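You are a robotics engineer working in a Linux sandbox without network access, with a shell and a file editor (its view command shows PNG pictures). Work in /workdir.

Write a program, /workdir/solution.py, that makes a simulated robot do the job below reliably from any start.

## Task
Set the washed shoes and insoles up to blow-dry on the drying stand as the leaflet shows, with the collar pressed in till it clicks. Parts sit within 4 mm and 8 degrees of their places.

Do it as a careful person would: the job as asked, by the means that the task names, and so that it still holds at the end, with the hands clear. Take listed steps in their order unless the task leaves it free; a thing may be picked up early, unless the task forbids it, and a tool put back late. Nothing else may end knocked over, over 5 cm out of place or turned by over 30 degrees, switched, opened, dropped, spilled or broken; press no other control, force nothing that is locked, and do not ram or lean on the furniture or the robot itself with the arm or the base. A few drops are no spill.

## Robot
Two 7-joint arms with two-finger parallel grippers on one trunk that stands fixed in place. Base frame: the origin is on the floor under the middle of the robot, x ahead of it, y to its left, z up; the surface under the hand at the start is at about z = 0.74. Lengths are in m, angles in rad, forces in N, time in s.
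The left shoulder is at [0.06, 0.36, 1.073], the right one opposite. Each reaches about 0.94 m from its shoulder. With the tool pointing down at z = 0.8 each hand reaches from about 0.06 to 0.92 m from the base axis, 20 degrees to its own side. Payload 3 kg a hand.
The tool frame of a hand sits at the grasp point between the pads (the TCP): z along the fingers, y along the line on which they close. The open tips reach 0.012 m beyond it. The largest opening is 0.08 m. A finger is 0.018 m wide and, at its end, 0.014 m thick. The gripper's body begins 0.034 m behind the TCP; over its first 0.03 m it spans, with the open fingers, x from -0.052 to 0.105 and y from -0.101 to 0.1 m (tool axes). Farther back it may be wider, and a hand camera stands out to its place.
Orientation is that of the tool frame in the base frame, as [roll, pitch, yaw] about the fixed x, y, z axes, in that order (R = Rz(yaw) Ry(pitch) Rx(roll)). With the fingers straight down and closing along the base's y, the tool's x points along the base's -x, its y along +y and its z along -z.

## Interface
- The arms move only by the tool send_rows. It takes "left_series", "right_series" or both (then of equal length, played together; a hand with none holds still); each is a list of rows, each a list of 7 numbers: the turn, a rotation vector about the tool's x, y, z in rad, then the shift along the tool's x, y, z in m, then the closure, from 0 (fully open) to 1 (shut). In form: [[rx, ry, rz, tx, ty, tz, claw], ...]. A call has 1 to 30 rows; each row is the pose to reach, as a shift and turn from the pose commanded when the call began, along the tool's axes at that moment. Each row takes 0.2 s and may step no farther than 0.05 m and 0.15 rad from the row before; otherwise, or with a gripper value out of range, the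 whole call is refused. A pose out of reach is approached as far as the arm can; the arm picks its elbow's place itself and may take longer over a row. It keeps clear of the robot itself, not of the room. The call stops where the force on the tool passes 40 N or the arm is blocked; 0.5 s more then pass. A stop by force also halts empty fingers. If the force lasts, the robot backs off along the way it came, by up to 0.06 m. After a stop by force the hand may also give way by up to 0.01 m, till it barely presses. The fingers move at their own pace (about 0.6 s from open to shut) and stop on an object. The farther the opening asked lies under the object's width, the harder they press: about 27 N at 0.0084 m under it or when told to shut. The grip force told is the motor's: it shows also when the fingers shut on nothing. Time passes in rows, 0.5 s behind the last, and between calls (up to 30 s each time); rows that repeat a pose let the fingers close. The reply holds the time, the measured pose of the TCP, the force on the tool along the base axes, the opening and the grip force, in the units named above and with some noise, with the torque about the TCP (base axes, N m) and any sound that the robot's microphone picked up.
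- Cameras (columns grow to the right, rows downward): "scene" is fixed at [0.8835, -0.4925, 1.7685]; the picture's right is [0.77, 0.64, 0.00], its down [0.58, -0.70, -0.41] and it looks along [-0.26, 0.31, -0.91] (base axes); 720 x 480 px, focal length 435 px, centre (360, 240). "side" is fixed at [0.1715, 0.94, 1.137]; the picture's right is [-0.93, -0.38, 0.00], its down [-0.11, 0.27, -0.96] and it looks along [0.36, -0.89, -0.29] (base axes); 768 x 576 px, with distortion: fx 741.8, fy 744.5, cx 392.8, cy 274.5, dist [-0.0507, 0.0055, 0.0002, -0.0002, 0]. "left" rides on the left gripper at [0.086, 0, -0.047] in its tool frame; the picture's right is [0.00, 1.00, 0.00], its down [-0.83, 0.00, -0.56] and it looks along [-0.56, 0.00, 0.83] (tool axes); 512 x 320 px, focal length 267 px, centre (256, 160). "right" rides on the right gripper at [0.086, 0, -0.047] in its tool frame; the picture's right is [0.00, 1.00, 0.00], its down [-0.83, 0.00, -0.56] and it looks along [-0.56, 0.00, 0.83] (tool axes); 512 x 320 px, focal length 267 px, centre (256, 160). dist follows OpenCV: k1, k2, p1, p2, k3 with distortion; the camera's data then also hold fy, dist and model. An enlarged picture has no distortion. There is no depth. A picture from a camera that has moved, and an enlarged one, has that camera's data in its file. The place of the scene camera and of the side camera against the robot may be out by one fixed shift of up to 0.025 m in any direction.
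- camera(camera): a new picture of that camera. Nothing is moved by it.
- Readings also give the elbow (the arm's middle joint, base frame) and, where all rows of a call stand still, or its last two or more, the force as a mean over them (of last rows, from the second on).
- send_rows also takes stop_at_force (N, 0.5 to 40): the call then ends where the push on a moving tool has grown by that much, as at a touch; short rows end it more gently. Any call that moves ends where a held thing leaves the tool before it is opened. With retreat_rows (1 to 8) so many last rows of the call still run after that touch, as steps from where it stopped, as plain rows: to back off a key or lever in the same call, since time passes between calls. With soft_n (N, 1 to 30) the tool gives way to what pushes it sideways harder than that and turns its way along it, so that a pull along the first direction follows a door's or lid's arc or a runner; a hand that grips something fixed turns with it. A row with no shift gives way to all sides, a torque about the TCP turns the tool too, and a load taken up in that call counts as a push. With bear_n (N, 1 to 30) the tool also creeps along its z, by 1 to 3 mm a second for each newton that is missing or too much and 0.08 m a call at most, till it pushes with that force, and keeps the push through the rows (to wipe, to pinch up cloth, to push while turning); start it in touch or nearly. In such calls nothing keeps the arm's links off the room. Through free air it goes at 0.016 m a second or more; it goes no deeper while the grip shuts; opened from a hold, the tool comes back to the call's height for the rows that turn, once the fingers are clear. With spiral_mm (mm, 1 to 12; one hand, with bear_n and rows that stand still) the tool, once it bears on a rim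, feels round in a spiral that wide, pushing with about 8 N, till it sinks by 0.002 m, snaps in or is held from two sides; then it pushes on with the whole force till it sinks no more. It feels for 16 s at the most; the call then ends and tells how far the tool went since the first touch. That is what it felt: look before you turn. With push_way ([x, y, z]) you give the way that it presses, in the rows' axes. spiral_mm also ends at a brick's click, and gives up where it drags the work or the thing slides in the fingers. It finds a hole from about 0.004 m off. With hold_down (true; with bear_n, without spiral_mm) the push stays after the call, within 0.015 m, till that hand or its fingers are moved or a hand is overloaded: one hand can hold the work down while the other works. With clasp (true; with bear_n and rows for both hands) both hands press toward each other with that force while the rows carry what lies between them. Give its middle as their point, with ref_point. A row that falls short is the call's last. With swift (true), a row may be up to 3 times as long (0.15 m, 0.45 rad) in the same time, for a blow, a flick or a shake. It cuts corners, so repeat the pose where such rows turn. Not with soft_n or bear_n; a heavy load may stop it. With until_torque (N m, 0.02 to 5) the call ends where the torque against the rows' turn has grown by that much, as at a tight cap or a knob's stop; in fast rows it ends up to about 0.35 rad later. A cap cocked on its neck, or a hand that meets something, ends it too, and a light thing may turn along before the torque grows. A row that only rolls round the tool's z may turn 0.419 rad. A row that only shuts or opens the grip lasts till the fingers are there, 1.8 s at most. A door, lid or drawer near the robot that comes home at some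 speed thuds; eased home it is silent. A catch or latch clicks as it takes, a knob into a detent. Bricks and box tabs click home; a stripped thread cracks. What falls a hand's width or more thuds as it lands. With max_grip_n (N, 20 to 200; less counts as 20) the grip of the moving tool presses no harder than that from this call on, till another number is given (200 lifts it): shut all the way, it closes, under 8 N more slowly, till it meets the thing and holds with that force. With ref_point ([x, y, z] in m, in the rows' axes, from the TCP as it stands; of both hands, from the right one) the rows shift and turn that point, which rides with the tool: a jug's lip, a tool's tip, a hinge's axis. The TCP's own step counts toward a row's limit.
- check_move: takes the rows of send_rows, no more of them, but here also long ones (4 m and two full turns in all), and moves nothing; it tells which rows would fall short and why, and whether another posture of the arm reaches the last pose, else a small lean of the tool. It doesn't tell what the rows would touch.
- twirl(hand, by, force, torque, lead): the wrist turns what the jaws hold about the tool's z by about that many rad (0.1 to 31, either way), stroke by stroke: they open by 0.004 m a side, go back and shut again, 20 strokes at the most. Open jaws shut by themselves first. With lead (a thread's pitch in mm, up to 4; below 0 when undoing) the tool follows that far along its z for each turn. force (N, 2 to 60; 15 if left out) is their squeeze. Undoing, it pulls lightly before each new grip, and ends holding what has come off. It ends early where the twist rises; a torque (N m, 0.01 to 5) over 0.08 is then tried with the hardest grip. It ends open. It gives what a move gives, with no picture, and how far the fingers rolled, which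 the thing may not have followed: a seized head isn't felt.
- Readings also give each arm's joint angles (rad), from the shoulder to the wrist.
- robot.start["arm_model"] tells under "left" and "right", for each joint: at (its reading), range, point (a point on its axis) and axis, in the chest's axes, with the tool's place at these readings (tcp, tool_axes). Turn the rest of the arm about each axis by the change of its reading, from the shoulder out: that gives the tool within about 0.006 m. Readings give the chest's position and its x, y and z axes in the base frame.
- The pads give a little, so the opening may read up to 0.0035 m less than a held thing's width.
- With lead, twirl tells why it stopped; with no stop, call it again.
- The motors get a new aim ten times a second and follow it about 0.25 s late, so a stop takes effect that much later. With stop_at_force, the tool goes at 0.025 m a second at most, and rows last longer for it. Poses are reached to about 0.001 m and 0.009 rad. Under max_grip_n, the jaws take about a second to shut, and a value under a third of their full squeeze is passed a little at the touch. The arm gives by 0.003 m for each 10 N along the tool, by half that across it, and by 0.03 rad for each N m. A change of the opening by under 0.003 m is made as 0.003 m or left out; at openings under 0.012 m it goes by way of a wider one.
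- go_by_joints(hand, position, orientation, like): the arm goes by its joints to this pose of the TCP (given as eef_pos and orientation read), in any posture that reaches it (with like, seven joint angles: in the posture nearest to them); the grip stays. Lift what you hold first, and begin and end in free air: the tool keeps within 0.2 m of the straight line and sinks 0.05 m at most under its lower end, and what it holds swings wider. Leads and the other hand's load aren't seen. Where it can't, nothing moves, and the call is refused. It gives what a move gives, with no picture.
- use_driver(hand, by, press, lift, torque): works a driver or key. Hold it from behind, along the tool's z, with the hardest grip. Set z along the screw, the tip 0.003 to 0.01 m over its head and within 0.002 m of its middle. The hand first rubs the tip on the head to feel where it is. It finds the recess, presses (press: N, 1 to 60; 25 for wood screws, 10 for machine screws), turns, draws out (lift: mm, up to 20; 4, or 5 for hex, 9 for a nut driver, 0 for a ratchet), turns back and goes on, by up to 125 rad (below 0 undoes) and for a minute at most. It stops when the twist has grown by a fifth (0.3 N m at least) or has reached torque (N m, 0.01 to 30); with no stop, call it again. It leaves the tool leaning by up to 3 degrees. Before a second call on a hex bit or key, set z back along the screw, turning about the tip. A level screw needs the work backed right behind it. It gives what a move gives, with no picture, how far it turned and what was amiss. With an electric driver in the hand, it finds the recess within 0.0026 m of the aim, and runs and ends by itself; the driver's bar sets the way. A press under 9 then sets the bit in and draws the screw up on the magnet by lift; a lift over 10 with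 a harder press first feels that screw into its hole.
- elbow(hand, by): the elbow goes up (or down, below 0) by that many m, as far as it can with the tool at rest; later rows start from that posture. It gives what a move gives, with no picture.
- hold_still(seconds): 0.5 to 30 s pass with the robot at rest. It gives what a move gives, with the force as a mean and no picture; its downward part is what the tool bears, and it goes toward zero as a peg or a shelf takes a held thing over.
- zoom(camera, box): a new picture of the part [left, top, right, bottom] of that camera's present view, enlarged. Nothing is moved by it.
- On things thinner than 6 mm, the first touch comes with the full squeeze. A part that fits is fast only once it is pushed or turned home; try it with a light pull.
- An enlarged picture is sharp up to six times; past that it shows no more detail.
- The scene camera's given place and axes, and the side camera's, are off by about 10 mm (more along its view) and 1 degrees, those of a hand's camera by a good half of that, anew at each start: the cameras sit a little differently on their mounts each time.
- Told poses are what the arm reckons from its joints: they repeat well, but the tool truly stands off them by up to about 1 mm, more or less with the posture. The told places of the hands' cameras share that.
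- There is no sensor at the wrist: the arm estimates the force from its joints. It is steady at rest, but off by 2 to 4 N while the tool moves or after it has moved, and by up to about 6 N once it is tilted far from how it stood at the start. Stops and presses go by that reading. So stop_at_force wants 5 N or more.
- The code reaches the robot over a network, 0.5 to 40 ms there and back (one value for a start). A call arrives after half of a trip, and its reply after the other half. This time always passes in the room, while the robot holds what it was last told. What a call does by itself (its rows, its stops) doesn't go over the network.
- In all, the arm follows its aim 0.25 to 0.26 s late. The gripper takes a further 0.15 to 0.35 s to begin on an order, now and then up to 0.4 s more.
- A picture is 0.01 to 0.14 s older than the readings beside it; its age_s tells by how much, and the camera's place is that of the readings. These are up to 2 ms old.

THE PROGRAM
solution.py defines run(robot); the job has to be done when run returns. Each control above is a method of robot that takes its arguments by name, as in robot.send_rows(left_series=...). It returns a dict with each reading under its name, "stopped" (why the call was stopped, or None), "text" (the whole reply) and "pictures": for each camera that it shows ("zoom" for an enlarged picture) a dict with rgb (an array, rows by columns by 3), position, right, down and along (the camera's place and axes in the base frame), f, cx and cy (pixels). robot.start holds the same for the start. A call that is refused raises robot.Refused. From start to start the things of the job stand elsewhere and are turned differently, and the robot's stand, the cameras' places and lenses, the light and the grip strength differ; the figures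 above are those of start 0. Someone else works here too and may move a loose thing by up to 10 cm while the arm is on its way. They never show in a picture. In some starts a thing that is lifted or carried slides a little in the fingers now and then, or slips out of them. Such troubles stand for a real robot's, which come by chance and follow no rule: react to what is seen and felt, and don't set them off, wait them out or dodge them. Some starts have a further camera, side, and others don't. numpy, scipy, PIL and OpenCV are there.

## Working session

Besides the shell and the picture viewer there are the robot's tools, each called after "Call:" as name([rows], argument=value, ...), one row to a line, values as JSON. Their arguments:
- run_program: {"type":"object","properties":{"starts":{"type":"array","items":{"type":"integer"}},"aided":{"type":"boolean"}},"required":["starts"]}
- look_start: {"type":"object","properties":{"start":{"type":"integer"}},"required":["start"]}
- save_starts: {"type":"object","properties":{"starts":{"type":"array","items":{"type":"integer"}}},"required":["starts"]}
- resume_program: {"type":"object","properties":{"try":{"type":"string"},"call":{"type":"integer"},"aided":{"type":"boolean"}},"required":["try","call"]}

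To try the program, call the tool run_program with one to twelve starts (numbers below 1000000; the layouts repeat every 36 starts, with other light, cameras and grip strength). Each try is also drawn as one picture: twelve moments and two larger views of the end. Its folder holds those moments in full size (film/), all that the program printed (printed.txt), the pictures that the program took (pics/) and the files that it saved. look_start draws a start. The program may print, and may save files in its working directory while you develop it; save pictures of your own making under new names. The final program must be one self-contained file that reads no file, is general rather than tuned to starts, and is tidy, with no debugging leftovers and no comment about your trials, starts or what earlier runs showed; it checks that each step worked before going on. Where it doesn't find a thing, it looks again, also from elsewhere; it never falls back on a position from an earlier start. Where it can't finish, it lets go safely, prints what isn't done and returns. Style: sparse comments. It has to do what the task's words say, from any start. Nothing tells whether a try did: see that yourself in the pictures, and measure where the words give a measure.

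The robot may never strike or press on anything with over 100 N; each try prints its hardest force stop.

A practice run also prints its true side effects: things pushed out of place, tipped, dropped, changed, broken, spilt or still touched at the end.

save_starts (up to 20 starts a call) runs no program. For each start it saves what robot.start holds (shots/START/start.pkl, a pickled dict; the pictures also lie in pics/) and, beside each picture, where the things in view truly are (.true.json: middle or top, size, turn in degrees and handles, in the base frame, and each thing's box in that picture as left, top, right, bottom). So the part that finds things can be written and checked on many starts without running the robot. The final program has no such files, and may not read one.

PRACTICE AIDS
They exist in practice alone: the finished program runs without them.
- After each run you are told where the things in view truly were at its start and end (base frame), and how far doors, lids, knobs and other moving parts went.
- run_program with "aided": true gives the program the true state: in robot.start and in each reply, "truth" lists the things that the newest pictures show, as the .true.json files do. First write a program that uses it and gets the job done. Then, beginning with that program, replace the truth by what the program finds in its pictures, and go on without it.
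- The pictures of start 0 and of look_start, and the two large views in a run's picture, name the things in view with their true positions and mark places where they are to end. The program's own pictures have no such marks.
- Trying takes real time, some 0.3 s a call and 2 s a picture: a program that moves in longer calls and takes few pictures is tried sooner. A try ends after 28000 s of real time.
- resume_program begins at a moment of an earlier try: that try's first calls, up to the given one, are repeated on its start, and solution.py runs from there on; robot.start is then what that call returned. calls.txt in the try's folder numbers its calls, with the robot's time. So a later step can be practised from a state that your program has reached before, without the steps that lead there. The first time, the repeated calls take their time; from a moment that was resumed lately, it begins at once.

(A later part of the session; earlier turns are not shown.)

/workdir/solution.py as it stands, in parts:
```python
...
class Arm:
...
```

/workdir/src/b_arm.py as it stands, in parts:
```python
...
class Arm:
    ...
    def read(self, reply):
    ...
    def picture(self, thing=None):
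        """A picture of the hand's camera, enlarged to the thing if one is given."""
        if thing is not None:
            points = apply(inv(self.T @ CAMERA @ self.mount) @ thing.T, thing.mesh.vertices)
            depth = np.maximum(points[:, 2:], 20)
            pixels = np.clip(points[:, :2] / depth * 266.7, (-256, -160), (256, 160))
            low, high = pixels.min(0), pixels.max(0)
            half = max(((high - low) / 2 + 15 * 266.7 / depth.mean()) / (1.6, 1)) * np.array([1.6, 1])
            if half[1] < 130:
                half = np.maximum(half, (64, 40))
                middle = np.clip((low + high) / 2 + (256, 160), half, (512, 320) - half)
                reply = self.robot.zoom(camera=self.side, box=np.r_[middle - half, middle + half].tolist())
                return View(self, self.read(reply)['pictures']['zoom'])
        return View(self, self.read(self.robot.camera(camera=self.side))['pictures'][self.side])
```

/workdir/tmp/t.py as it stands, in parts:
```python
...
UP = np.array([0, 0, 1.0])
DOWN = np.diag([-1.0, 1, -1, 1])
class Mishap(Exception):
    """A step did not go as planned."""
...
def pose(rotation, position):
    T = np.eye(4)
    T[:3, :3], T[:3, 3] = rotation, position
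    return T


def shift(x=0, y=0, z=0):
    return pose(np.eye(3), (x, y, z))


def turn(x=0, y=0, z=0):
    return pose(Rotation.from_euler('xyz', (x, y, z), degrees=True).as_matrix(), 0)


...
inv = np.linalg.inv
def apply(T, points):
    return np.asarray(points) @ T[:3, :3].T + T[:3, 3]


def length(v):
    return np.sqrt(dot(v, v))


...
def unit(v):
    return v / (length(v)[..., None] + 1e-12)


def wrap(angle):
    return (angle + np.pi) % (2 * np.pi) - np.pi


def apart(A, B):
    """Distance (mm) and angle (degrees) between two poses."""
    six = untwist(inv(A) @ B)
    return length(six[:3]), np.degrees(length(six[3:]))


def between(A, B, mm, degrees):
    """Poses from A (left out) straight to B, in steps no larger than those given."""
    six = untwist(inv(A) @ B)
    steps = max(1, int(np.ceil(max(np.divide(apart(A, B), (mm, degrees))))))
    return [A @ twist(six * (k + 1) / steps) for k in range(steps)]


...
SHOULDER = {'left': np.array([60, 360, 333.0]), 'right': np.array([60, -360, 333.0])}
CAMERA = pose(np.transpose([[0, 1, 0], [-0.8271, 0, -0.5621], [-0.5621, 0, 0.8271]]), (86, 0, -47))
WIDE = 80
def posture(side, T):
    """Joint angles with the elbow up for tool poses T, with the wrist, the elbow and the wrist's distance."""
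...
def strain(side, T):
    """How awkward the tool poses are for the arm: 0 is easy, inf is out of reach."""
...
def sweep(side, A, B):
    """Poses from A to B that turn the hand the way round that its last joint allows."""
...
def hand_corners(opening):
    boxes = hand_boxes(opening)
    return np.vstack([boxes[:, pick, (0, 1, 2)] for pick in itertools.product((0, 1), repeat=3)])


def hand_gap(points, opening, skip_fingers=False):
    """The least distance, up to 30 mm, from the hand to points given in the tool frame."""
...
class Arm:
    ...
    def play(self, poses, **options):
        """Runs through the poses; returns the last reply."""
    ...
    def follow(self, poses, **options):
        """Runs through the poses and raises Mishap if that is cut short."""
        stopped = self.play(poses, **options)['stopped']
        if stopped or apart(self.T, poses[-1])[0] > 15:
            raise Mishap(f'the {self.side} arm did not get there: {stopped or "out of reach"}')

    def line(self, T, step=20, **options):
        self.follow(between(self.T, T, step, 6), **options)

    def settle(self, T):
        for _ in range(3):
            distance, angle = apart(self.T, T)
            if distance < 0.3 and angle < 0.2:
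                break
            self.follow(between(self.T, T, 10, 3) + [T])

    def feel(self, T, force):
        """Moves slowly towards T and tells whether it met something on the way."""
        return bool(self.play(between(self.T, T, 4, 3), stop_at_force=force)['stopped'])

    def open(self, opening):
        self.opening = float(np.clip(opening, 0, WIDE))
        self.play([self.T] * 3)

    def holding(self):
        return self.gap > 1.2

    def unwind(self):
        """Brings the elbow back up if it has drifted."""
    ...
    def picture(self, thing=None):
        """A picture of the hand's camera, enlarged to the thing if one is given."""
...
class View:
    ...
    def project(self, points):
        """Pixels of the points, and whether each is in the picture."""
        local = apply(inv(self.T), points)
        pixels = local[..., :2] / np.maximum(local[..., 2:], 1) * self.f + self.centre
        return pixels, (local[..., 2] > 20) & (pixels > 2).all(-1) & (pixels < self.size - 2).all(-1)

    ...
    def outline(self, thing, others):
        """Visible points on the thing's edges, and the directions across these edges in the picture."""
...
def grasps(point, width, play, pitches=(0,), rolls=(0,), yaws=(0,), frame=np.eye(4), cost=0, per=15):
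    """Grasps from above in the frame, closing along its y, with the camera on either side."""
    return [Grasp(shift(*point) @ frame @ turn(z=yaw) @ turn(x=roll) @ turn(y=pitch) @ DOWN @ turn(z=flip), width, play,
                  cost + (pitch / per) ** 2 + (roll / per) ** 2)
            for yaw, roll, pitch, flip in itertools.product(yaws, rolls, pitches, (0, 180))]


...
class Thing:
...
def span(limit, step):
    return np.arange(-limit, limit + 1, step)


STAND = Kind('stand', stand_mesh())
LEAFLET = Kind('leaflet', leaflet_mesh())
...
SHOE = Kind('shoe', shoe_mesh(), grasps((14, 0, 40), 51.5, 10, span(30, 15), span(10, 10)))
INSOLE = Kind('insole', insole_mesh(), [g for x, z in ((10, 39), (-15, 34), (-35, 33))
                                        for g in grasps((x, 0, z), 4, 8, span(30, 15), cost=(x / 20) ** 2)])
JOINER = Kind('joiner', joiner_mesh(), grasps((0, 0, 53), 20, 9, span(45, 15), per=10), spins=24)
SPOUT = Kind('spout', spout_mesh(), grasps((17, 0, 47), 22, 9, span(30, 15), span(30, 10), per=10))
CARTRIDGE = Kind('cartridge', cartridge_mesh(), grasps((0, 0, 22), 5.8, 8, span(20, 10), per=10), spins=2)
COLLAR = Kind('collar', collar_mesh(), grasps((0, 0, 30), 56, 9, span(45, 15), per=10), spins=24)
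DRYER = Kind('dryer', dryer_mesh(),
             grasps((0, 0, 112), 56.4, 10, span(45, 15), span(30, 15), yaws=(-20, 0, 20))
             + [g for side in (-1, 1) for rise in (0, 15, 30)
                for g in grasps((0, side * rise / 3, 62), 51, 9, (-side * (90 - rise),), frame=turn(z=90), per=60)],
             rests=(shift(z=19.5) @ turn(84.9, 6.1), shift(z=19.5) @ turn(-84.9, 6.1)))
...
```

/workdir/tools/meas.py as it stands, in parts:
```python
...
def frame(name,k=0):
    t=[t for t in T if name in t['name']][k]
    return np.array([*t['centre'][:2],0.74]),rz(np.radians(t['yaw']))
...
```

```bash
cd /workdir && sed -i 's/grasps((0, side \* rise \/ 3, 62), 51, 9, (-side \* (90 - rise),)/grasps((0, side * rise \/ 3, 62), 51, 9, (side * (90 - rise),)/' src/d_things.py && cat >> src/d_things.py <<'E'
STAND.mesh.cloud = STAND.mesh.cloud[length(STAND.mesh.cloud - (132.2, 0, 40)) > 22.5]


class Seat:
    """A place for a kind of thing on a base; depth is how far it sinks in and push how hard it is pressed home."""

    def __init__(self, kind, x, y, z, depth=0, push=0):
        self.kind, self.local, self.depth, self.push = kind, shift(x, y, z), depth, push


STEPS = [[Seat(SHOE, -60, y, 10.3) for y in (-44, 44)],
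         [Seat(INSOLE, -60.3, y, 10.3, 20) for y in (-102.5, 102.5)],
         [Seat(JOINER, 68, y, 16, 24, 10) for y in (-44, 44)],
         [Seat(SPOUT, 30.5, y, 54, 24, 10) for y in (-44, 44)],
         [Seat(CARTRIDGE, 132.2, 0, 16, 24, 6)],
         [Seat(COLLAR, 132.2, 0, 32, 8, 25)],
         [Seat(DRYER, 132.2, 0, 44, 28, 8)]]
IN_HOLDER = Seat(DRYER, 0, 0, 7, 29, 8)
E
cat > src/e_plan.py <<'E'


# ---------------------------------------------------------------- planning

SIDES = ('left', 'right')
STANDOFF = 85


class Room:
    """What the hand, the wrist and a carried thing have to keep clear of."""

    def __init__(self, things):
        self.parts = [(t.middle, t.mesh.radius, apply(t.T, t.mesh.cloud)) for t in things]
        self.tree = cKDTree(np.vstack([[(0, 0, -1e3)], *[part[2] for part in self.parts]]), balanced_tree=False)
        leaflets = [t.T[:3, 3] for t in things if t.kind is LEAFLET]
        # The leaflet stands at the back of the table, which fills a corner of the room.
        self.back, self.right = leaflets[0][:2] + (115, -625) if leaflets else (1000, -510)
        self.floor = 0 if leaflets else 265

    def to_walls(self, points):
        return min(self.back - points[:, 0].max(), points[:, 1].min() - self.right, points[:, 2].min() - self.floor)

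    def to_things(self, points, limit=30):
        return min(limit, self.tree.query(points, distance_upper_bound=limit)[0].min())

    def gap(self, side, T, opening, load=None):
        """The least clearance, up to 30 mm, with the tool at T; load holds points in the tool frame."""
        _, wrist, elbow, _ = posture(side, T)
        arm = np.linspace(wrist, elbow, 6)
        gap = min(self.to_walls(apply(T, hand_corners(opening))), self.to_walls(arm) - 62, self.to_things(arm, 92) - 62)
        back, middle = inv(T), apply(T, (0, 0, -130))
        for centre, radius, points in self.parts:
            if gap > -5 and length(centre - middle) < radius + 215:
                gap = min(gap, hand_gap(apply(back, points), opening))
        if load is not None:
            points = apply(T, load)
            gap = min(gap, self.to_walls(points), self.to_things(points))
        return gap

    def route(self, arm, goal):
        """The lowest clear way of the hand to the goal."""
        side, start, opening = arm.side, arm.T, max(arm.opening, arm.gap)
        load = apply(inv(arm.grip), arm.held.mesh.cloud[::3]) if arm.held else None
        leave, arrive = (min(15, self.gap(side, T, opening, load)) - 2 for T in (start, goal))

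        def raised(T, height, inward):
            back = unit((SHOULDER[side] - T[:3, 3]) * (1, 1, 0))
            return shift(*(inward * back + max(height - T[2, 3], 0) * UP)) @ T

        def shortfall(legs, bound):
            worst = 0
            for poses, need in legs:
                if not np.isfinite(strain(side, np.array(poses))).all():
                    worst = max(worst, 3)
                if (posture(side, np.array(poses))[3] > 718).any():
                    worst = max(worst, 12)
                for T in poses:
                    if worst >= bound:
                        return worst
                    worst = max(worst, need - self.gap(side, T, opening, load))
            return worst

        ways = []
        if max(np.divide(apart(start, goal), (60, 20))) < 1:
            ways.append([(between(start, goal, 15, 6), min(leave, arrive))])
        low = min(start[2, 3], goal[2, 3])
        for rise, inward in sorted(itertools.product((0, 25, 50, 80, 120, 170, 240), (0, 50, 120)), key=sum):
            a, b = raised(start, low + rise, inward), raised(goal, low + rise, inward)
            ways.append([(between(start, a, 22, 6), leave), (sweep(side, a, b), 22), (between(b, goal, 22, 6), arrive)])
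        best, least = None, 18
        for legs in ways:
            missing = shortfall(legs, least)
            if missing < least:
                best, least = [T for poses, _ in legs for T in poses], missing
            if least <= 0:
                break
        if best is None:
            raise Mishap(f'no clear way for the {side} hand')
        return best

    def toll(self, side, T, opening, closed):
        """The cost of the tight spots when the hand comes to T along its fingers and lifts from there."""
        ways = [(T @ shift(z=-back), opening) for back in (0, 20, 50, STANDOFF)]
        ways += [(shift(z=rise) @ T, closed) for rise in (25, 55)]
        if (posture(side, np.array([way[0] for way in ways]))[3] > 716).any():
            return np.inf
        gap = 30
        for where, width in ways:
            gap = min(gap, self.gap(side, where, width))
            if gap < 1:
                return np.inf
        return (max(11 - gap, 0) / 3) ** 2

    def viewpoint(self, side, target, distance, heading=None):
        """An easy and clear tool pose from which the hand's camera looks at the target."""
        tries = list(itertools.product(range(0, 360, 15), (56, 68, 80), (1, 1.2, 1.5)))
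        poses = np.array([turn(z=yaw) @ turn(y=slope - 55.8)[:, :].T @ DOWN for yaw, slope, _ in tries])
        for T, (_, _, far) in zip(poses, tries):
            T[:3, 3] = target - apply(T @ CAMERA, (0, 0, far * distance))
        yaws, slopes, fars = np.transpose(tries)
        costs = strain(side, poses) + (80 - slopes) / 24 + 8 * (fars - 1)
        if heading is not None:
            costs += (wrap(np.radians(yaws - heading)) / 0.3) ** 2
        for k in np.argsort(costs):
            if np.isfinite(costs[k]) and self.gap(side, poses[k], WIDE) > 25:
                return costs[k], poses[k]
        return np.inf, None


class Stop:
    """A place where a thing can be taken up or put down, as the poses that it may have there and their costs."""

    def __init__(self, kind, poses, costs=0, seat=None, base=None):
        self.kind, self.seat, self.base = kind, seat, base
        self.poses = (np.array(poses)[:, None] @ kind.twins).reshape(-1, 4, 4)
        self.extra = np.repeat(np.zeros(len(poses)) + costs, len(kind.twins))

    def rate(self, holds):
        tools = self.poses[:, None] @ np.array([g.T for g in holds])
        lowest = (tools[..., 2, :3] @ hand_corners(60).T).min(-1) + tools[..., 2, 3]
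        self.costs = np.stack([strain(side, tools) + np.where(lowest < 1, np.inf, self.extra[:, None])
                               for side in SIDES], 1)
        self.checked = {}

    def check(self, room, holds, side, g, taking):
        """Adds the clearance to the cost of the best pose for this hand and grasp; False if that was done before."""
        k = self.costs[:, side, g].argmin()
        if (k, side, g) in self.checked:
            return False
        grasp = holds[g]
        T, narrow = self.poses[k] @ grasp.T, grasp.width + 7
        toll, opening = room.toll(SIDES[side], T, grasp.opening, grasp.width), grasp.opening
        if toll > 1:
            toll, opening = min((toll, opening), (room.toll(SIDES[side], T, narrow, grasp.width) + 1 + taking, narrow))
        self.costs[k, side, g] += toll
        self.checked[k, side, g] = opening
        return True

    def choice(self, side, g):
        k = self.costs[:, side, g].argmin()
        return self.poses[k], self.checked[k, side, g]


def cheapest(room, holds, stops, penalty):
    """The best chain of up to three carries from the first stop to the second, as its cost and its carries.

    A carry is (from, to, side, grasp). Clearances are worked out only for chains that look best.
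    """
    for stop in stops:
        stop.rate(holds)
    least = np.array([stop.costs.min(0).ravel() for stop in stops])
    own = (np.array([g.cost for g in holds]) + np.array(penalty)[:, None]).ravel() + 12
    legs = np.array([(least + row + own).min(1) for row in least])
    np.fill_diagonal(legs, 0)
    while True:
        totals = legs[0][:, None] + legs + legs[:, 1]
        a, b = np.unravel_index(totals.argmin(), totals.shape)
        if not np.isfinite(totals[a, b]):
            return np.inf, []
        chain = list(dict.fromkeys([0, a, b, 1]))
        carries = [(m, n, *divmod((least[m] + least[n] + own).argmin(), len(holds))) for m, n in zip(chain, chain[1:])]
        for m, side, g in [(m, side, g) for *ends, side, g in carries for m in ends]:
            if stops[m].check(room, holds, side, g, m == 0):
                least[m] = stops[m].costs.min(0).ravel()
                legs[m] = legs[:, m] = (least + least[m] + own).min(1)
                legs[m, m] = 0
                break
        else:
            return totals[a, b], [(stops[m], stops[n], side, g) for m, n, side, g in carries]
E
sed -i 's/turn(z=yaw) @ turn(y=slope - 55.8)\[:, :\].T @ DOWN/turn(y=55.8 - slope, z=yaw) @ DOWN/' src/e_plan.py
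cat src/[a-e]_*.py > tmp/t.py; cat >> tmp/t.py <<'E'
r=Room([])
for side in SIDES:
  for x in (470,820):
    for y in (400,130,-130,-400):
      c,T=r.viewpoint(side,np.array([x,y,0.]),430)
      if T is not None: print(side,x,y,round(c,2),T[:3,3].round(),(T@CAMERA)[:3,2].round(2),(T@CAMERA)[:3,3].round(),posture(side,T)[0].round(2))
E
time python3 tmp/t.py
```

```text
left 470 400 1.01 [334. 478. 308.] [ 0.49 -0.28 -0.83] [260. 521. 355.] [-0.41 -0.8   0.    2.84  0.    1.11 -0.93]
left 470 130 1.0 [392. 266. 308.] [ 0.28 -0.49 -0.83] [349. 340. 355.] [ 0.28 -0.62  0.    2.72  0.    1.04 -0.77]
left 470 -130 1.01 [470.  27. 308.] [-0.   -0.56 -0.83] [470. 113. 355.] [ 0.68 -0.03  0.    2.17  0.    1.   -0.89]
left 470 -400 1.02 [ 470. -243.  308.] [-0.   -0.56 -0.83] [ 470. -157.  355.] [ 0.97  0.61  0.    1.25  0.    1.28 -0.6 ]
left 820 400 1.01 [684. 478. 308.] [ 0.49 -0.28 -0.83] [610. 521. 355.] [-0.19  0.28  0.    1.76  0.    1.1  -0.71]
left 820 130 1.01 [742. 266. 308.] [ 0.28 -0.49 -0.83] [699. 340. 355.] [ 0.14  0.45  0.    1.5   0.    1.19 -0.91]
left 820 -130 1.05 [709. -19. 308.] [ 0.4  -0.4  -0.83] [648.  42. 355.] [ 0.53  0.72  0.    1.07  0.    1.35 -0.26]
left 820 -400 2.18 [ 622. -202.  328.] [ 0.51 -0.51 -0.69] [ 556. -136.  356.] [0.79 0.73 0.   1.05 0.   1.14 0.  ]
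right 470 400 1.02 [470. 243. 308.] [ 0.    0.56 -0.83] [470. 157. 355.] [ 0.97  0.61  0.    1.25  0.    1.28 -0.6 ]
right 470 130 1.01 [470. -27. 308.] [ 0.    0.56 -0.83] [ 470. -113.  355.] [ 0.68 -0.03  0.    2.17  0.    1.   -0.89]
right 470 -130 1.0 [ 392. -266.  308.] [ 0.28  0.49 -0.83] [ 349. -340.  355.] [ 0.28 -0.62  0.    2.72  0.    1.04 -0.77]
right 470 -400 1.18 [ 359. -289.  308.] [ 0.4  -0.4  -0.83] [ 298. -228.  355.] [ 0.23 -0.77  0.    2.81 -0.    1.09  1.02]
right 820 400 2.18 [622. 202. 328.] [ 0.51  0.51 -0.69] [556. 136. 356.] [ 0.79  0.73  0.    1.05 -0.    1.14  0.  ]
right 820 130 1.05 [709.  19. 308.] [ 0.4   0.4  -0.83] [648. -42. 355.] [ 0.53  0.72  0.    1.07  0.    1.35 -0.26]
right 820 -130 1.01 [ 742. -266.  308.] [ 0.28  0.49 -0.83] [ 699. -340.  355.] [ 0.14  0.45  0.    1.5   0.    1.19 -0.91]
right 820 -400 1.1 [ 669. -359.  308.] [ 0.55 -0.15 -0.83] [ 585. -337.  355.] [ 0.    0.2   0.    1.87 -0.    1.07  0.26]
real	0m1.748s
user	0m1.735s
sys	0m0.114s
```

```bash
cd /workdir && cat > src/f_job.py <<'E'


# ---------------------------------------------------------------- the job

PARK = {'left': shift(370, 430, 380) @ turn(z=-90) @ DOWN, 'right': shift(370, -350, 380) @ turn(z=-90) @ DOWN}
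NARROWING = (6, 4, 2.5, 1.5, 1, 1)


class Job:
    def __init__(self, robot):
        self.arms = {side: Arm(robot, side) for side in SIDES}
        self.things = []
        self.seated = {}

    def all(self, kind):
        return [thing for thing in self.things if thing.kind is kind]

    def others(self, *things):
        return [other for other in self.things if other not in things]

    @property
    def stand(self):
        return self.all(STAND)[0]

    def go(self, arm, T):
        arm.follow(Room(self.others(arm.held)).route(arm, T))

    def park(self, arm):
        if apart(arm.T, PARK[arm.side])[0] > 20:
            self.go(arm, PARK[arm.side])
            arm.unwind()

    def use(self, side):
        self.park(self.arms[SIDES[side == 'left']])
        return self.arms[side]

    def view(self, side, target, distance, heading=None, thing=None):
        arm = self.use(side)
        T = Room(self.things).viewpoint(side, np.array(target, float), distance, heading)[1]
        if T is None:
            raise Mishap('no place to look from')
        arm.opening = WIDE
        self.go(arm, T)
        if T[2, 3] > 200:
            arm.unwind()
        return arm.picture(thing)

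    def survey(self):
        views = [self.view(side, (x, sign * y, 0), 430) for side, sign in zip(SIDES, (1, -1))
                 for x, y in ((470, 130), (820, 130), (820, 400), (470, 400))]
        self.find_all(views)
        stand = self.stand
        for side, headings in (('right', (-50, 20, 90)), ('left', (-90, -20, 50))):
            views += [self.view(side, stand.middle, 330, heading) for heading in headings]
        fit(stand, views, self.others(stand), (8, 6, 4, 3, 2, 1.5, 1.5), ON_TABLE, calibrate=True)
        for thing in self.others(stand):
            self.track(thing, views)

    def track(self, thing, views):
        spread = LOOSE if thing.kind in (INSOLE, DRYER) else ON_TABLE
        spread = spread * (1, 1, 1, 1, 1, 1e-4 if len(thing.kind.twins) > 2 else 1)
        return fit(thing, views, self.others(thing), NARROWING, spread)

    def stations(self, thing, room):
        """Free places where the thing can be put down to be taken anew."""
        kind, stops = thing.kind, []
        spots = [(x, y) for x in range(420, 700, 45) for y in range(-360, 361, 45)]
        spots = [s for s in spots if room.to_things([(*s, 15)], 200) > thing.mesh.radius + 25]
        spots.sort(key=lambda s: abs(s[0] - 540) + abs(s[1]))
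        chosen = []
        for spot in spots:
            if len(chosen) < 4 and all(length(np.subtract(spot, other)) > 120 for other in chosen):
                chosen.append(spot)
        yaws = (0,) if len(kind.twins) > 2 else range(0, 360 // len(kind.twins), 30)
        for spot, yaw, rest in itertools.product(chosen, yaws, kind.rests):
            T = turn(z=yaw) @ rest
            stops.append(Stop(kind, [shift(*(spot - apply(T, thing.mesh.centre)[:2])) @ T]))
        if kind is DRYER:
            stops += [Stop(kind, [holder.T @ IN_HOLDER.local @ turn(z=yaw)], seat=IN_HOLDER, base=holder)
                      for holder in self.all(HOLDER) for yaw in range(0, 360, 15)]
        return stops

    def plan(self, thing, seat):
        kind, room, home = thing.kind, Room(self.others(thing)), self.stand.T @ seat.local
        source, goal = Stop(kind, [thing.T]), Stop(kind, [home], seat=seat, base=self.stand)
        if kind is INSOLE:
            upright = pose(turn(z=np.degrees(np.arctan2(thing.T[1, 0], thing.T[0, 0])))[:3, :3], thing.T[:3, 3])
            leans = span(15, 3)
            source = Stop(kind, [upright @ shift(z=10) @ turn(x=a) @ shift(z=-10) for a in leans], (leans / 3) ** 2)
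            leans = span(21, 3)
            sunk = np.minimum(20, 2.1 / np.tan(np.radians(abs(leans) + 0.01)))
            goal = Stop(kind, [home @ shift(z=20 - d / 2) @ turn(x=a) @ shift(z=-d / 2) for a, d in zip(leans, sunk)],
                        (leans / 5) ** 2, seat, self.stand)
        cost, carries = cheapest(room, kind.grasps, [source, goal], (0, 0))
        if cost > 28 and kind is not INSOLE:
            cost, carries = cheapest(room, kind.grasps, [source, goal, *self.stations(thing, room)], (0, 0))
        return cost, carries

    def take(self, arm, thing, where, grasp, opening):
        """Grips the thing as if it lay at where, and lifts it."""
        seen_as = inv(thing.T) @ where
        arm.opening = opening
        self.go(arm, where @ grasp.T @ shift(z=-STANDOFF))
        for back in (55, 0):
            self.track(thing, [arm.picture(thing)])
            T = thing.T @ seen_as @ grasp.T
            arm.line(T @ shift(z=-max(back, 45)))
        arm.settle(T @ shift(z=-45))
        if arm.feel(T, 9):
            raise Mishap(f'the hand met something on its way to the {thing.kind.name}')
        arm.open(0)
        if abs(arm.gap - grasp.width) > 5 or not arm.holding():
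            raise Mishap(f'the {thing.kind.name} is not between the fingers')
        arm.held, arm.grip = thing, grasp.T
        arm.line(shift(z=35) @ arm.T, 8)

    def check_grip(self, arm):
        thing = arm.held
        found = fit(thing, [arm.picture(thing)], self.others(thing), NARROWING, (2, 0.4, 2, 0.02, 0.1, 0.02), arm.T)
        arm.grip = inv(thing.T) @ arm.T
        return found

    def put(self, arm, stop, where, opening):
        thing, seat, base = arm.held, stop.seat, stop.base
        depth = seat.depth if seat else 0
        local = inv(base.T) @ where if base else None
        way = where[:3, 2] if depth else UP

        def above(height):
            return shift(*(height * way)) @ (base.T @ local if base else where) @ arm.grip

        self.go(arm, above(depth + 35))
        for height in (depth + 12, depth + 4):
            if base:
                self.track(base, [arm.picture()])
            self.check_grip(arm)
            arm.settle(above(height))

        def left():
            return dot(arm.T[:3, 3] - above(0)[:3, 3], way)

        arm.feel(above(-3), 7)
        if depth and left() > 2.5 and thing.kind is not INSOLE:
            arm.play([arm.T] * 5, bear_n=seat.push, spiral_mm=4, push_way=(-way @ arm.T[:3, :3]).tolist())
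        elif seat and seat.push > 7:
            arm.play([arm.T] * 10, bear_n=seat.push, push_way=(-way @ arm.T[:3, :3]).tolist())
        log('put: left', round(left(), 1))
        arm.held = None
        arm.open(min(opening, arm.gap + 12))
        arm.line(arm.T @ shift(z=-STANDOFF), 12)
        self.track(thing, [arm.picture(thing)])

    def bring(self, seats):
        """Fills one of the seats."""
        kind = seats[0].kind
        seat = max(seats, key=lambda s: (self.stand.T @ s.local)[0, 3])
        free = [t for t in self.all(kind) if t not in self.seated.values()]
        for _ in range(4):
            plans = [(*self.plan(thing, seat), thing) for thing in free]
            cost, carries, thing = min(plans, key=lambda plan: plan[0])
            log('plan', kind.name, round(cost, 1), len(carries))
            if not carries:
                raise Mishap(f'no way to bring the {kind.name}')
            source, stop, side, g = carries[0]
            arm = self.use(SIDES[side])
            where, opening = source.choice(side, g)
            self.take(arm, thing, where, kind.grasps[g], opening)
            self.put(arm, stop, *stop.choice(side, g))
            if stop.seat is seat:
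                self.seated[seat] = thing
                return
            free = [thing]

    def work(self):
        self.survey()
        for seats in STEPS:
            for _ in seats:
                self.bring([seat for seat in seats if seat not in self.seated])
        for arm in self.arms.values():
            self.park(arm)


def run(robot):
    Job(robot).work()
E
cat > src/z_dev.py <<'E'


# ---------------------------------------------------------------- development only
import pickle, time, traceback
np.set_printoptions(suppress=True, precision=2, linewidth=200)
NAMES = {'drying stand': STAND, 'leaflet': LEAFLET, 'wooden insole holder': RACK, 'wooden dryer holder': HOLDER,
         'washed green shoe': SHOE, 'washed insole': INSOLE, 'pipe joiner': JOINER, 'air spout': SPOUT,
         'scent cartridge': CARTRIDGE, 'dryer collar': COLLAR, 'travel hair dryer': DRYER}
DEV = dict(n=0, t=0, truth={}, views=[])
def log(*a): print('[%d %.0fs]' % (DEV['n'], DEV['t']), *a)
def six(T):
    return np.r_[T[:3, 3], Rotation.from_matrix(T[:3, :3]).as_euler('xyz', degrees=True)].round(1)
class Spy:
    def __init__(s, robot):
        s.robot, s.start, s.Refused = robot, robot.start, robot.Refused
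        s.note(robot.start)
    def note(s, r):
        DEV['t'] = r['time']
        if r.get('truth') and r.get('pictures'): DEV['now'] = r['truth']; DEV.setdefault('alltruth', []).extend(r['truth'])
    def __getattr__(s, name):
        def call(**kw):
            DEV['n'] += 1
            r = getattr(s.robot, name)(**kw)
            s.note(r)
            opts = {k: v for k, v in kw.items() if 'series' not in k}
            if name == 'send_rows':
                side = 'left' if 'left_series' in kw else 'right'
                snd = [l for l in r['text'].split('\n') if 'sound' in l.lower() or 'heard' in l.lower()]
                if r['stopped'] or 'bear_n' in kw or snd:
                    log('  rows', {k: v for k, v in opts.items() if k != 'push_way'}, 'F', np.array(r[side + '_contact_force']), 'gap', r[side + '_finger_gap'], 'STOP', (r['stopped'] or '')[:150], snd)
                if 'bear_n' in kw and not DEV.get('shown'):
                    DEV['shown'] = 1; print({k: v for k, v in r.items() if k not in ('truth', 'pictures', 'arm_model') and 'left' not in k and 'right' not in k and k != 'text'}); print(r['text'][:300])
            if name == 'go_by_joints': log('  unwind', kw['hand'], r['stopped'])
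            return r
        return call
def from_truth(job, views):
    seen = []
    for t in DEV['alltruth']:
        kind = NAMES[t['name']]; c = np.array(t['centre']) * 1000 - TABLE
        if any(k is kind and length(c - d) < 15 for k, d in seen): continue
        seen.append((kind, c))
        T = shift(c[0], c[1], 0) @ turn(z=t['yaw'])
        if kind is INSOLE: T = T @ shift(z=9.7)
        thing = Thing(kind, T)
        if kind is DRYER:
            best = []
            for rest in (DRYER.rests if t['tilt'] > 45 else [np.eye(4)]):
                R = turn(z=t['yaw']) @ rest
                th = Thing(kind, shift(*(c - apply(R, kind.mesh.centre))) @ R)
                best.append((fit(th, views, [], (10, 8, 6, 4, 3, 2), LOOSE), th))
            print([round(b[0], 2) for b in best]); thing = max(best, key=lambda b: b[0])[1]
        job.things.append(thing)
    log('things', [t.kind.name for t in job.things])
if not hasattr(Job, 'find_all'): Job.find_all = from_truth
_fit = fit
def fit(thing, views, others, reaches, spread, frame=None, calibrate=False):
    before = thing.T.copy()
    q = _fit(thing, views, others, reaches, spread, frame, calibrate)
    if frame is None: log(' fit', thing.kind.name, len(views), 'q %.2f' % q, six(thing.T), 'moved %.1f %.1f' % apart(before, thing.T))
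    else: log(' grip', thing.kind.name, 'q %.2f' % q, 'delta', six(inv(frame) @ thing.T @ inv(before) @ frame))
    if calibrate: log('mounts', {v.arm.side: six(v.arm.mount) for v in views})
    if len(views) == 1:
        v = views[0]; im = cv2.convertScaleAbs(v.rgb[..., ::-1], alpha=1.2)
        for u in v.project(v.outline(thing, others)[0])[0]: cv2.circle(im, tuple(int(x) for x in (u - 0.5) * 16), 8, (0, 0, 255), -1, cv2.LINE_AA, 4)
        cv2.imwrite('fit_%03d_%s.jpg' % (DEV['n'], thing.kind.name[:6].strip()), im)
    return q
_open = Arm.open
def open_(s, o):
    _open(s, o); log('  open', s.side, round(o, 1), '-> gap', round(s.gap, 1), 'F', s.force, 'q', s.joints)
Arm.open = open_
_take = Job.take
def take(s, arm, thing, where, grasp, opening):
    log('TAKE', arm.side, thing.kind.name, 'grasp', six(grasp.T @ DOWN), 'opening', opening, 'tool', six(where @ grasp.T @ DOWN))
    _take(s, arm, thing, where, grasp, opening)
Job.take = take
_put = Job.put
def put(s, arm, stop, where, opening):
    log('PUT', six(where), 'tool', six(where @ arm.grip @ DOWN), 'F', arm.force)
    _put(s, arm, stop, where, opening)
Job.put = put
_run = run
def run(robot):
    t0 = time.time()
    try: _run(Spy(robot))
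    except Exception: print(traceback.format_exc())
    print('real time', time.time() - t0)
E
cat > build.sh <<'E'
#!/bin/bash
cd /workdir
if [ "$1" = final ]; then cat src/[a-y]_*.py > solution.py; else cat src/[a-z]_*.py > solution.py; fi
python3 -c "import solution"
E
chmod +x build.sh; ./build.sh
```

```text
(no output)
```

Call:
run_program(starts=[3], aided=true)

```text
start 3: the program ran to its end; ended at 7 s after 3 calls; force stops 0; side effects: none; picture: runs/008_start3/film.png
truly, at the start (base frame, m): drying stand middle [0.628, 0.055, 0.761], turned -89.0 degrees; washed green shoe middle [0.455, 0.346, 0.774], turned -42.0 degrees; washed insole middle [0.716, 0.365, 0.782], turned -90.0 degrees; pipe joiner middle [0.576, -0.216, 0.771], turned -150.0 degrees; air spout middle [0.386, -0.192, 0.768], turned 3.0 degrees; washed green shoe middle [0.625, 0.352, 0.774], turned -85.0 degrees; washed insole middle [0.756, 0.365, 0.782], turned -90.0 degrees; pipe joiner middle [0.499, -0.254, 0.771], turned 63.0 degrees; air spout middle [0.663, -0.268, 0.768], turned 93.0 degrees; scent cartridge middle [0.364, -0.265, 0.751], turned -36.0 degrees; travel hair dryer middle [0.762, -0.275, 0.817], turned -117.0 degrees; dryer collar middle [0.427, 0.084, 0.76], turned 47.0 degrees; wooden insole holder middle [0.738, 0.365, 0.76], turned -90.0 degrees; leaflet middle [0.93, 0.08, 0.873], turned -90.0 degrees; wooden dryer holder middle [0.782, -0.235, 0.758], turned -117.0 degrees
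truly, at the end (base frame, m): drying stand middle [0.628, 0.055, 0.761], turned -89.0 degrees; washed green shoe middle [0.455, 0.346, 0.774], turned -42.0 degrees; washed insole middle [0.716, 0.365, 0.782], turned -90.0 degrees; pipe joiner middle [0.576, -0.216, 0.771], turned -150.0 degrees; air spout middle [0.386, -0.192, 0.768], turned 3.0 degrees; washed green shoe middle [0.625, 0.352, 0.774], turned -85.0 degrees; washed insole middle [0.756, 0.365, 0.782], turned -90.0 degrees; pipe joiner middle [0.499, -0.254, 0.771], turned 63.0 degrees; air spout middle [0.663, -0.268, 0.768], turned 93.0 degrees; scent cartridge middle [0.364, -0.265, 0.751], turned -36.0 degrees; travel hair dryer middle [0.762, -0.275, 0.817], turned -117.0 degrees; dryer collar middle [0.427, 0.084, 0.76], turned 47.0 degrees
Traceback (most recent call last):
  File "solution.py", line 1055, in run
    try: _run(Spy(robot))
         ~~~~^^^^^^^^^^^^
  File "solution.py", line 971, in run
    Job(robot).work()
    ~~~~~~~~~~~~~~~^^
  File "solution.py", line 962, in work
    self.survey()
    ~~~~~~~~~~~^^
  File "solution.py", line 836, in survey
    views = [self.view(side, (x, sign * y, 0), 430) for side, sign in zip(SIDES, (1, -1))
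             ~~~~~~~~~^^^^^^^^^^^^^^^^^^^^^^^^^^^^^
  File "solution.py", line 833, in view
    return arm.picture(thing)
           ~~~~~~~~~~~^^^^^^^
  File "solution.py", line 434, in picture
    return View(self, self.read(self.robot.camera(camera=self.side))['pictures'][self.side])
                                ~~~~~~~~~~~~~~~~~^^^^^^^^^^^^^^^^^^
  File "solution.py", line 995, in call
    s.note(r)
    ~~~~~~^^^
  File "solution.py", line 989, in note
    DEV['t'] = r['time']
               ~^^^^^^^^
KeyError: 'time'

real time 2.346954107284546
```

```bash
cd /workdir && python3 - <<'E'
import re
p='src/b_arm.py'; s=open(p).read()
s=s.replace("self.read(reply)['pictures']['zoom']","reply['pictures']['zoom']").replace("self.read(self.robot.camera(camera=self.side))['pictures']","self.robot.camera(camera=self.side)['pictures']")
open(p,'w').write(s)
p='src/z_dev.py'; s=open(p).read()
s=s.replace("DEV['t'] = r['time']","DEV['t'] = r.get('time', DEV['t'])")
open(p,'w').write(s)
E
./build.sh; wc -l src/*
```

```text
  257 src/a_geometry.py
  177 src/b_arm.py
  111 src/c_vision.py
   73 src/d_things.py
  169 src/e_plan.py
  184 src/f_job.py
   86 src/z_dev.py
 1057 total
```

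Call:
run_program(starts=[3], aided=true)

```text
start 3: the program ran to its end; ended at 82 s after 44 calls; force stops 0; side effects: none; picture: runs/009_start3/film.png
truly, at the start (base frame, m): drying stand middle [0.628, 0.055, 0.761], turned -89.0 degrees; washed green shoe middle [0.455, 0.346, 0.774], turned -42.0 degrees; washed insole middle [0.716, 0.365, 0.782], turned -90.0 degrees; pipe joiner middle [0.576, -0.216, 0.771], turned -150.0 degrees; air spout middle [0.386, -0.192, 0.768], turned 3.0 degrees; washed green shoe middle [0.625, 0.352, 0.774], turned -85.0 degrees; washed insole middle [0.756, 0.365, 0.782], turned -90.0 degrees; pipe joiner middle [0.499, -0.254, 0.771], turned 63.0 degrees; air spout middle [0.663, -0.268, 0.768], turned 93.0 degrees; scent cartridge middle [0.364, -0.265, 0.751], turned -36.0 degrees; travel hair dryer middle [0.762, -0.275, 0.817], turned -117.0 degrees; dryer collar middle [0.427, 0.084, 0.76], turned 47.0 degrees; wooden insole holder middle [0.738, 0.365, 0.76], turned -90.0 degrees; leaflet middle [0.93, 0.08, 0.873], turned -90.0 degrees; wooden dryer holder middle [0.782, -0.235, 0.758], turned -117.0 degrees
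truly, at the end (base frame, m): drying stand middle [0.628, 0.055, 0.761], turned -89.0 degrees; washed green shoe middle [0.657, 0.133, 0.792], turned -84.0 degrees; washed insole middle [0.716, 0.365, 0.782], turned -90.0 degrees; pipe joiner middle [0.576, -0.216, 0.771], turned -150.0 degrees; air spout middle [0.386, -0.192, 0.768], turned 3.0 degrees; washed green shoe middle [0.625, 0.352, 0.774], turned -85.0 degrees; washed insole middle [0.756, 0.365, 0.782], turned -90.0 degrees; pipe joiner middle [0.499, -0.254, 0.771], turned 63.0 degrees; air spout middle [0.663, -0.268, 0.768], turned 93.0 degrees; scent cartridge middle [0.364, -0.265, 0.751], turned -36.0 degrees; travel hair dryer middle [0.762, -0.275, 0.817], turned -117.0 degrees; dryer collar middle [0.427, 0.084, 0.76], turned 47.0 degrees; leaflet middle [0.93, 0.08, 0.873], turned -90.0 degrees; wooden insole holder middle [0.738, 0.365, 0.76], turned -90.0 degrees; wooden dryer holder middle [0.782, -0.235, 0.758], turned -117.0 degrees
2 62s]  fit spout 14 q 0.64 [ 661.2 -265.9   -0.    -0.    -0.    92.8] moved 2.8 0.2
[32 62s]  fit cartridge 14 q 0.74 [ 364.1 -262.7    0.     0.     0.   -35.9] moved 2.3 0.1
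[32 62s]  fit dryer 14 q 0.58 [ 779.1 -231.     7.9   -0.7    2.3 -116.1] moved 6.5 3.8
[32 62s]  fit collar 14 q 0.55 [425.3  83.8  -0.   -0.    0.   47. ] moved 1.7 0.0
[32 62s]  fit insole rack 14 q 0.72 [736.6 366.6  -0.    0.    0.  -89.9] moved 2.1 0.1
[32 62s]  fit leaflet 14 q 0.75 [930.8  82.8   0.   -0.   -0.  -89.8] moved 2.9 0.2
[32 62s]  fit dryer holder 14 q 0.68 [ 780.7 -232.2   -0.     0.     0.  -116.5] moved 3.0 0.5
[32 62s] plan shoe 12.0 1
[32 62s] TAKE left shoe grasp [14.  0. 40.  0.  0.  0.] opening 71.5 tool [462.9 339.   40.    0.   -0.  -42.3]
[34 68s]  fit shoe 1 q 0.97 [453.  347.2   0.    0.   -0.  -41.9] moved 1.3 0.4
[36 69s]  fit shoe 1 q 0.96 [453.3 347.1   0.    0.   -0.  -42. ] moved 0.3 0.0
[42 77s]   open left 0 -> gap 52.5 F [2.3 0.8 1.1] q [ 0.41  0.31 -0.27  2.66  0.44  0.19 -1.01]
[43 79s] PUT [670.2 115.6  10.3   0.    0.  -88.7] tool [670.5 101.6  50.3   0.    0.  -88.7] F [ 1.8  0.6 -3.1]
[44 82s]   rows {} F [ 0.7 -1.   0.8] gap 0.0 STOP stopped in row 14 (left hand): the held thing left the tool; the commanded pose is now the measured one []
Traceback (most recent call last):
  File "solution.py", line 1055, in run
    try: _run(Spy(robot))
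         ~~~~^^^^^^^^^^^^
  File "solution.py", line 971, in run
    Job(robot).work()
    ~~~~~~~~~~~~~~~^^
  File "solution.py", line 965, in work
    self.bring([seat for seat in seats if seat not in self.seated])
    ~~~~~~~~~~^^^^^^^^^^^^^^^^^^^^^^^^^^^^^^^^^^^^^^^^^^^^^^^^^^^^^
  File "solution.py", line 955, in bring
    self.put(arm, stop, *stop.choice(side, g))
    ~~~~~~~~^^^^^^^^^^^^^^^^^^^^^^^^^^^^^^^^^^
  File "solution.py", line 1050, in put
    _put(s, arm, stop, where, opening)
    ~~~~^^^^^^^^^^^^^^^^^^^^^^^^^^^^^^
  File "solution.py", line 919, in put
    self.go(arm, above(depth + 35))
    ~~~~~~~^^^^^^^^^^^^^^^^^^^^^^^^
  File "solution.py", line 813, in go
    arm.follow(Room(self.others(arm.held)).route(arm, T))
    ~~~~~~~~~~^^^^^^^^^^^^^^^^^^^^^^^^^^^^^^^^^^^^^^^^^^^
  File "solution.py", line 387, in follow
    raise Mishap(f'the {self.side} arm did not get there: {stopped or "out of reach"}')
<run_path>.Mishap: the left arm did not get there: stopped in row 14 (left hand): the held thing left the tool; the commanded pose is now the measured one

real time 30.97117304801941
```

```bash
cd /workdir && head -24 runs/009_start3/printed.txt; tail -15 runs/009_start3/calls.txt | cut -c1-200
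```

```text
[18 33s]  fit dryer 8 q 0.52 [ 776.3 -236.8    8.8    1.4   -0.8 -116.4] moved 5.2 1.7
[np.float32(0.52)]
[18 33s] things ['stand', 'shoe', 'insole', 'joiner', 'spout', 'shoe', 'insole', 'joiner', 'spout', 'cartridge', 'dryer', 'collar', 'insole rack', 'leaflet', 'dryer holder']
[32 62s]  fit stand 14 q 0.71 [627.6  54.6   0.    0.    0.  -88.7] moved 0.6 0.3
[32 62s] mounts {'left': array([ 1.3,  4.5, -3.3,  0.4, -0.3, -0.1]), 'right': array([-8. , -1.5, -1.3, -0.1,  0.5,  0.2])}
[32 62s]  fit shoe 14 q 0.65 [452.6 348.4   0.    0.   -0.  -42.3] moved 3.4 0.3
[32 62s]  fit insole 14 q 0.82 [716.8 366.3  10.6   3.7  -0.3 -89.6] moved 1.7 3.8
[32 62s]  fit joiner 14 q 0.60 [ 575.8 -214.4   -0.    -0.     0.  -150. ] moved 1.6 0.0
[32 62s]  fit spout 14 q 0.60 [ 385.4 -193.    -0.    -0.     0.     3.3] moved 1.2 0.3
[32 62s]  fit shoe 14 q 0.66 [624.  353.9   0.   -0.   -0.  -85.8] moved 2.2 0.8
[32 62s]  fit insole 14 q 0.76 [757.4 366.9   9.6   4.4  -0.4 -89.8] moved 2.4 4.4
[32 62s]  fit joiner 14 q 0.61 [ 499.  -251.7   -0.    -0.    -0.    63. ] moved 2.3 0.0
[32 62s]  fit spout 14 q 0.64 [ 661.2 -265.9   -0.    -0.    -0.    92.8] moved 2.8 0.2
[32 62s]  fit cartridge 14 q 0.74 [ 364.1 -262.7    0.     0.     0.   -35.9] moved 2.3 0.1
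[32 62s]  fit dryer 14 q 0.58 [ 779.1 -231.     7.9   -0.7    2.3 -116.1] moved 6.5 3.8
[32 62s]  fit collar 14 q 0.55 [425.3  83.8  -0.   -0.    0.   47. ] moved 1.7 0.0
[32 62s]  fit insole rack 14 q 0.72 [736.6 366.6  -0.    0.    0.  -89.9] moved 2.1 0.1
[32 62s]  fit leaflet 14 q 0.75 [930.8  82.8   0.   -0.   -0.  -89.8] moved 2.9 0.2
[32 62s]  fit dryer holder 14 q 0.68 [ 780.7 -232.2   -0.     0.     0.  -116.5] moved 3.0 0.5
[32 62s] plan shoe 12.0 1
[32 62s] TAKE left shoe grasp [14.  0. 40.  0.  0.  0.] opening 71.5 tool [462.9 339.   40.    0.   -0.  -42.3]
[34 68s]  fit shoe 1 q 0.97 [453.  347.2   0.    0.   -0.  -41.9] moved 1.3 0.4
[36 69s]  fit shoe 1 q 0.96 [453.3 347.1   0.    0.   -0.  -42. ] moved 0.3 0.0
[42 77s]   open left 0 -> gap 52.5 F [2.3 0.8 1.1] q [ 0.41  0.31 -0.27  2.66  0.44  0.19 -1.01]
30 58.7 s camera
31 62.1 s send_rows
32 62.1 s camera
33 68.2 s send_rows
34 68.2 s camera
35 69.1 s send_rows
36 69.2 s camera
37 70.0 s send_rows
38 71.0 s send_rows
39 71.9 s send_rows
40 72.8 s send_rows
41 75.7 s send_rows
42 77.4 s send_rows
43 78.9 s send_rows
44 82.5 s send_rows
```

View /workdir/runs/009_start3/film.png

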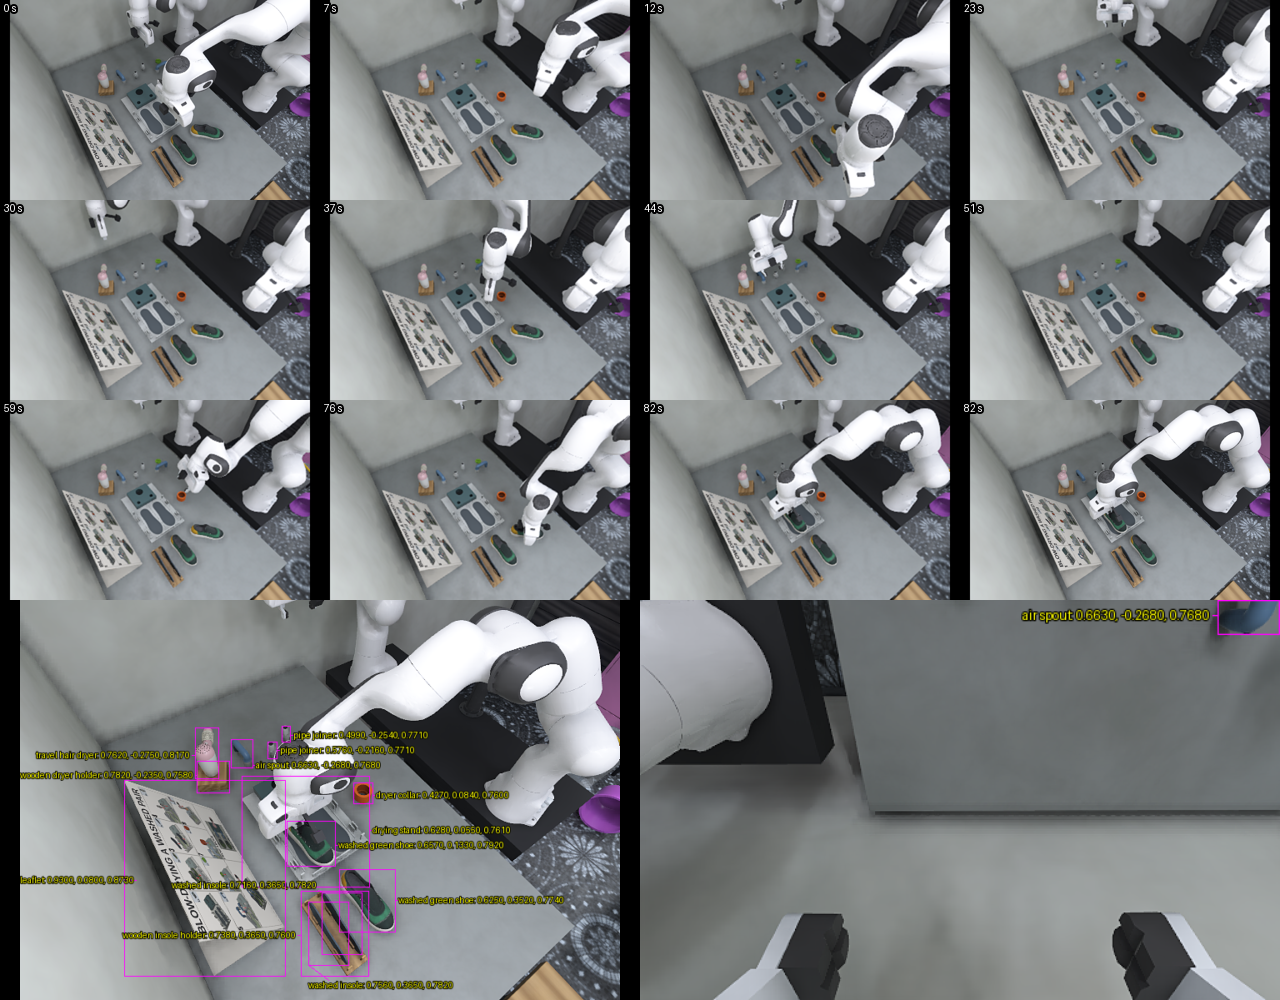

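```bash
cd /workdir && cat > tmp/e1.py <<'E'

def run(robot):
    robot = Spy(robot)
    a = Arm(robot, 'left'); a.opening = 0
    ims = []
    T0 = a.T.copy()
    for k in range(8):
        r = a.play(between(a.T, shift(0, -60 * (k % 2), 30) @ T0, 20, 6) + [shift(0, -60 * (k % 2), 30) @ T0] * 3)
        p = robot.camera(camera='left')
        log(k, a.gap, a.force, r['left_grip_force'], [(t['centre'], t['tilt']) for t in p['truth'] if 'shoe' in t['name']], a.T[:3, 3])
        ims.append(p['pictures']['left']['rgb'][..., ::-1])
    cv2.imwrite('m.png', np.vstack([np.hstack(ims[:4]), np.hstack(ims[4:])]))
E
cat src/*.py tmp/e1.py > solution.py
```

```text
(no output)
```

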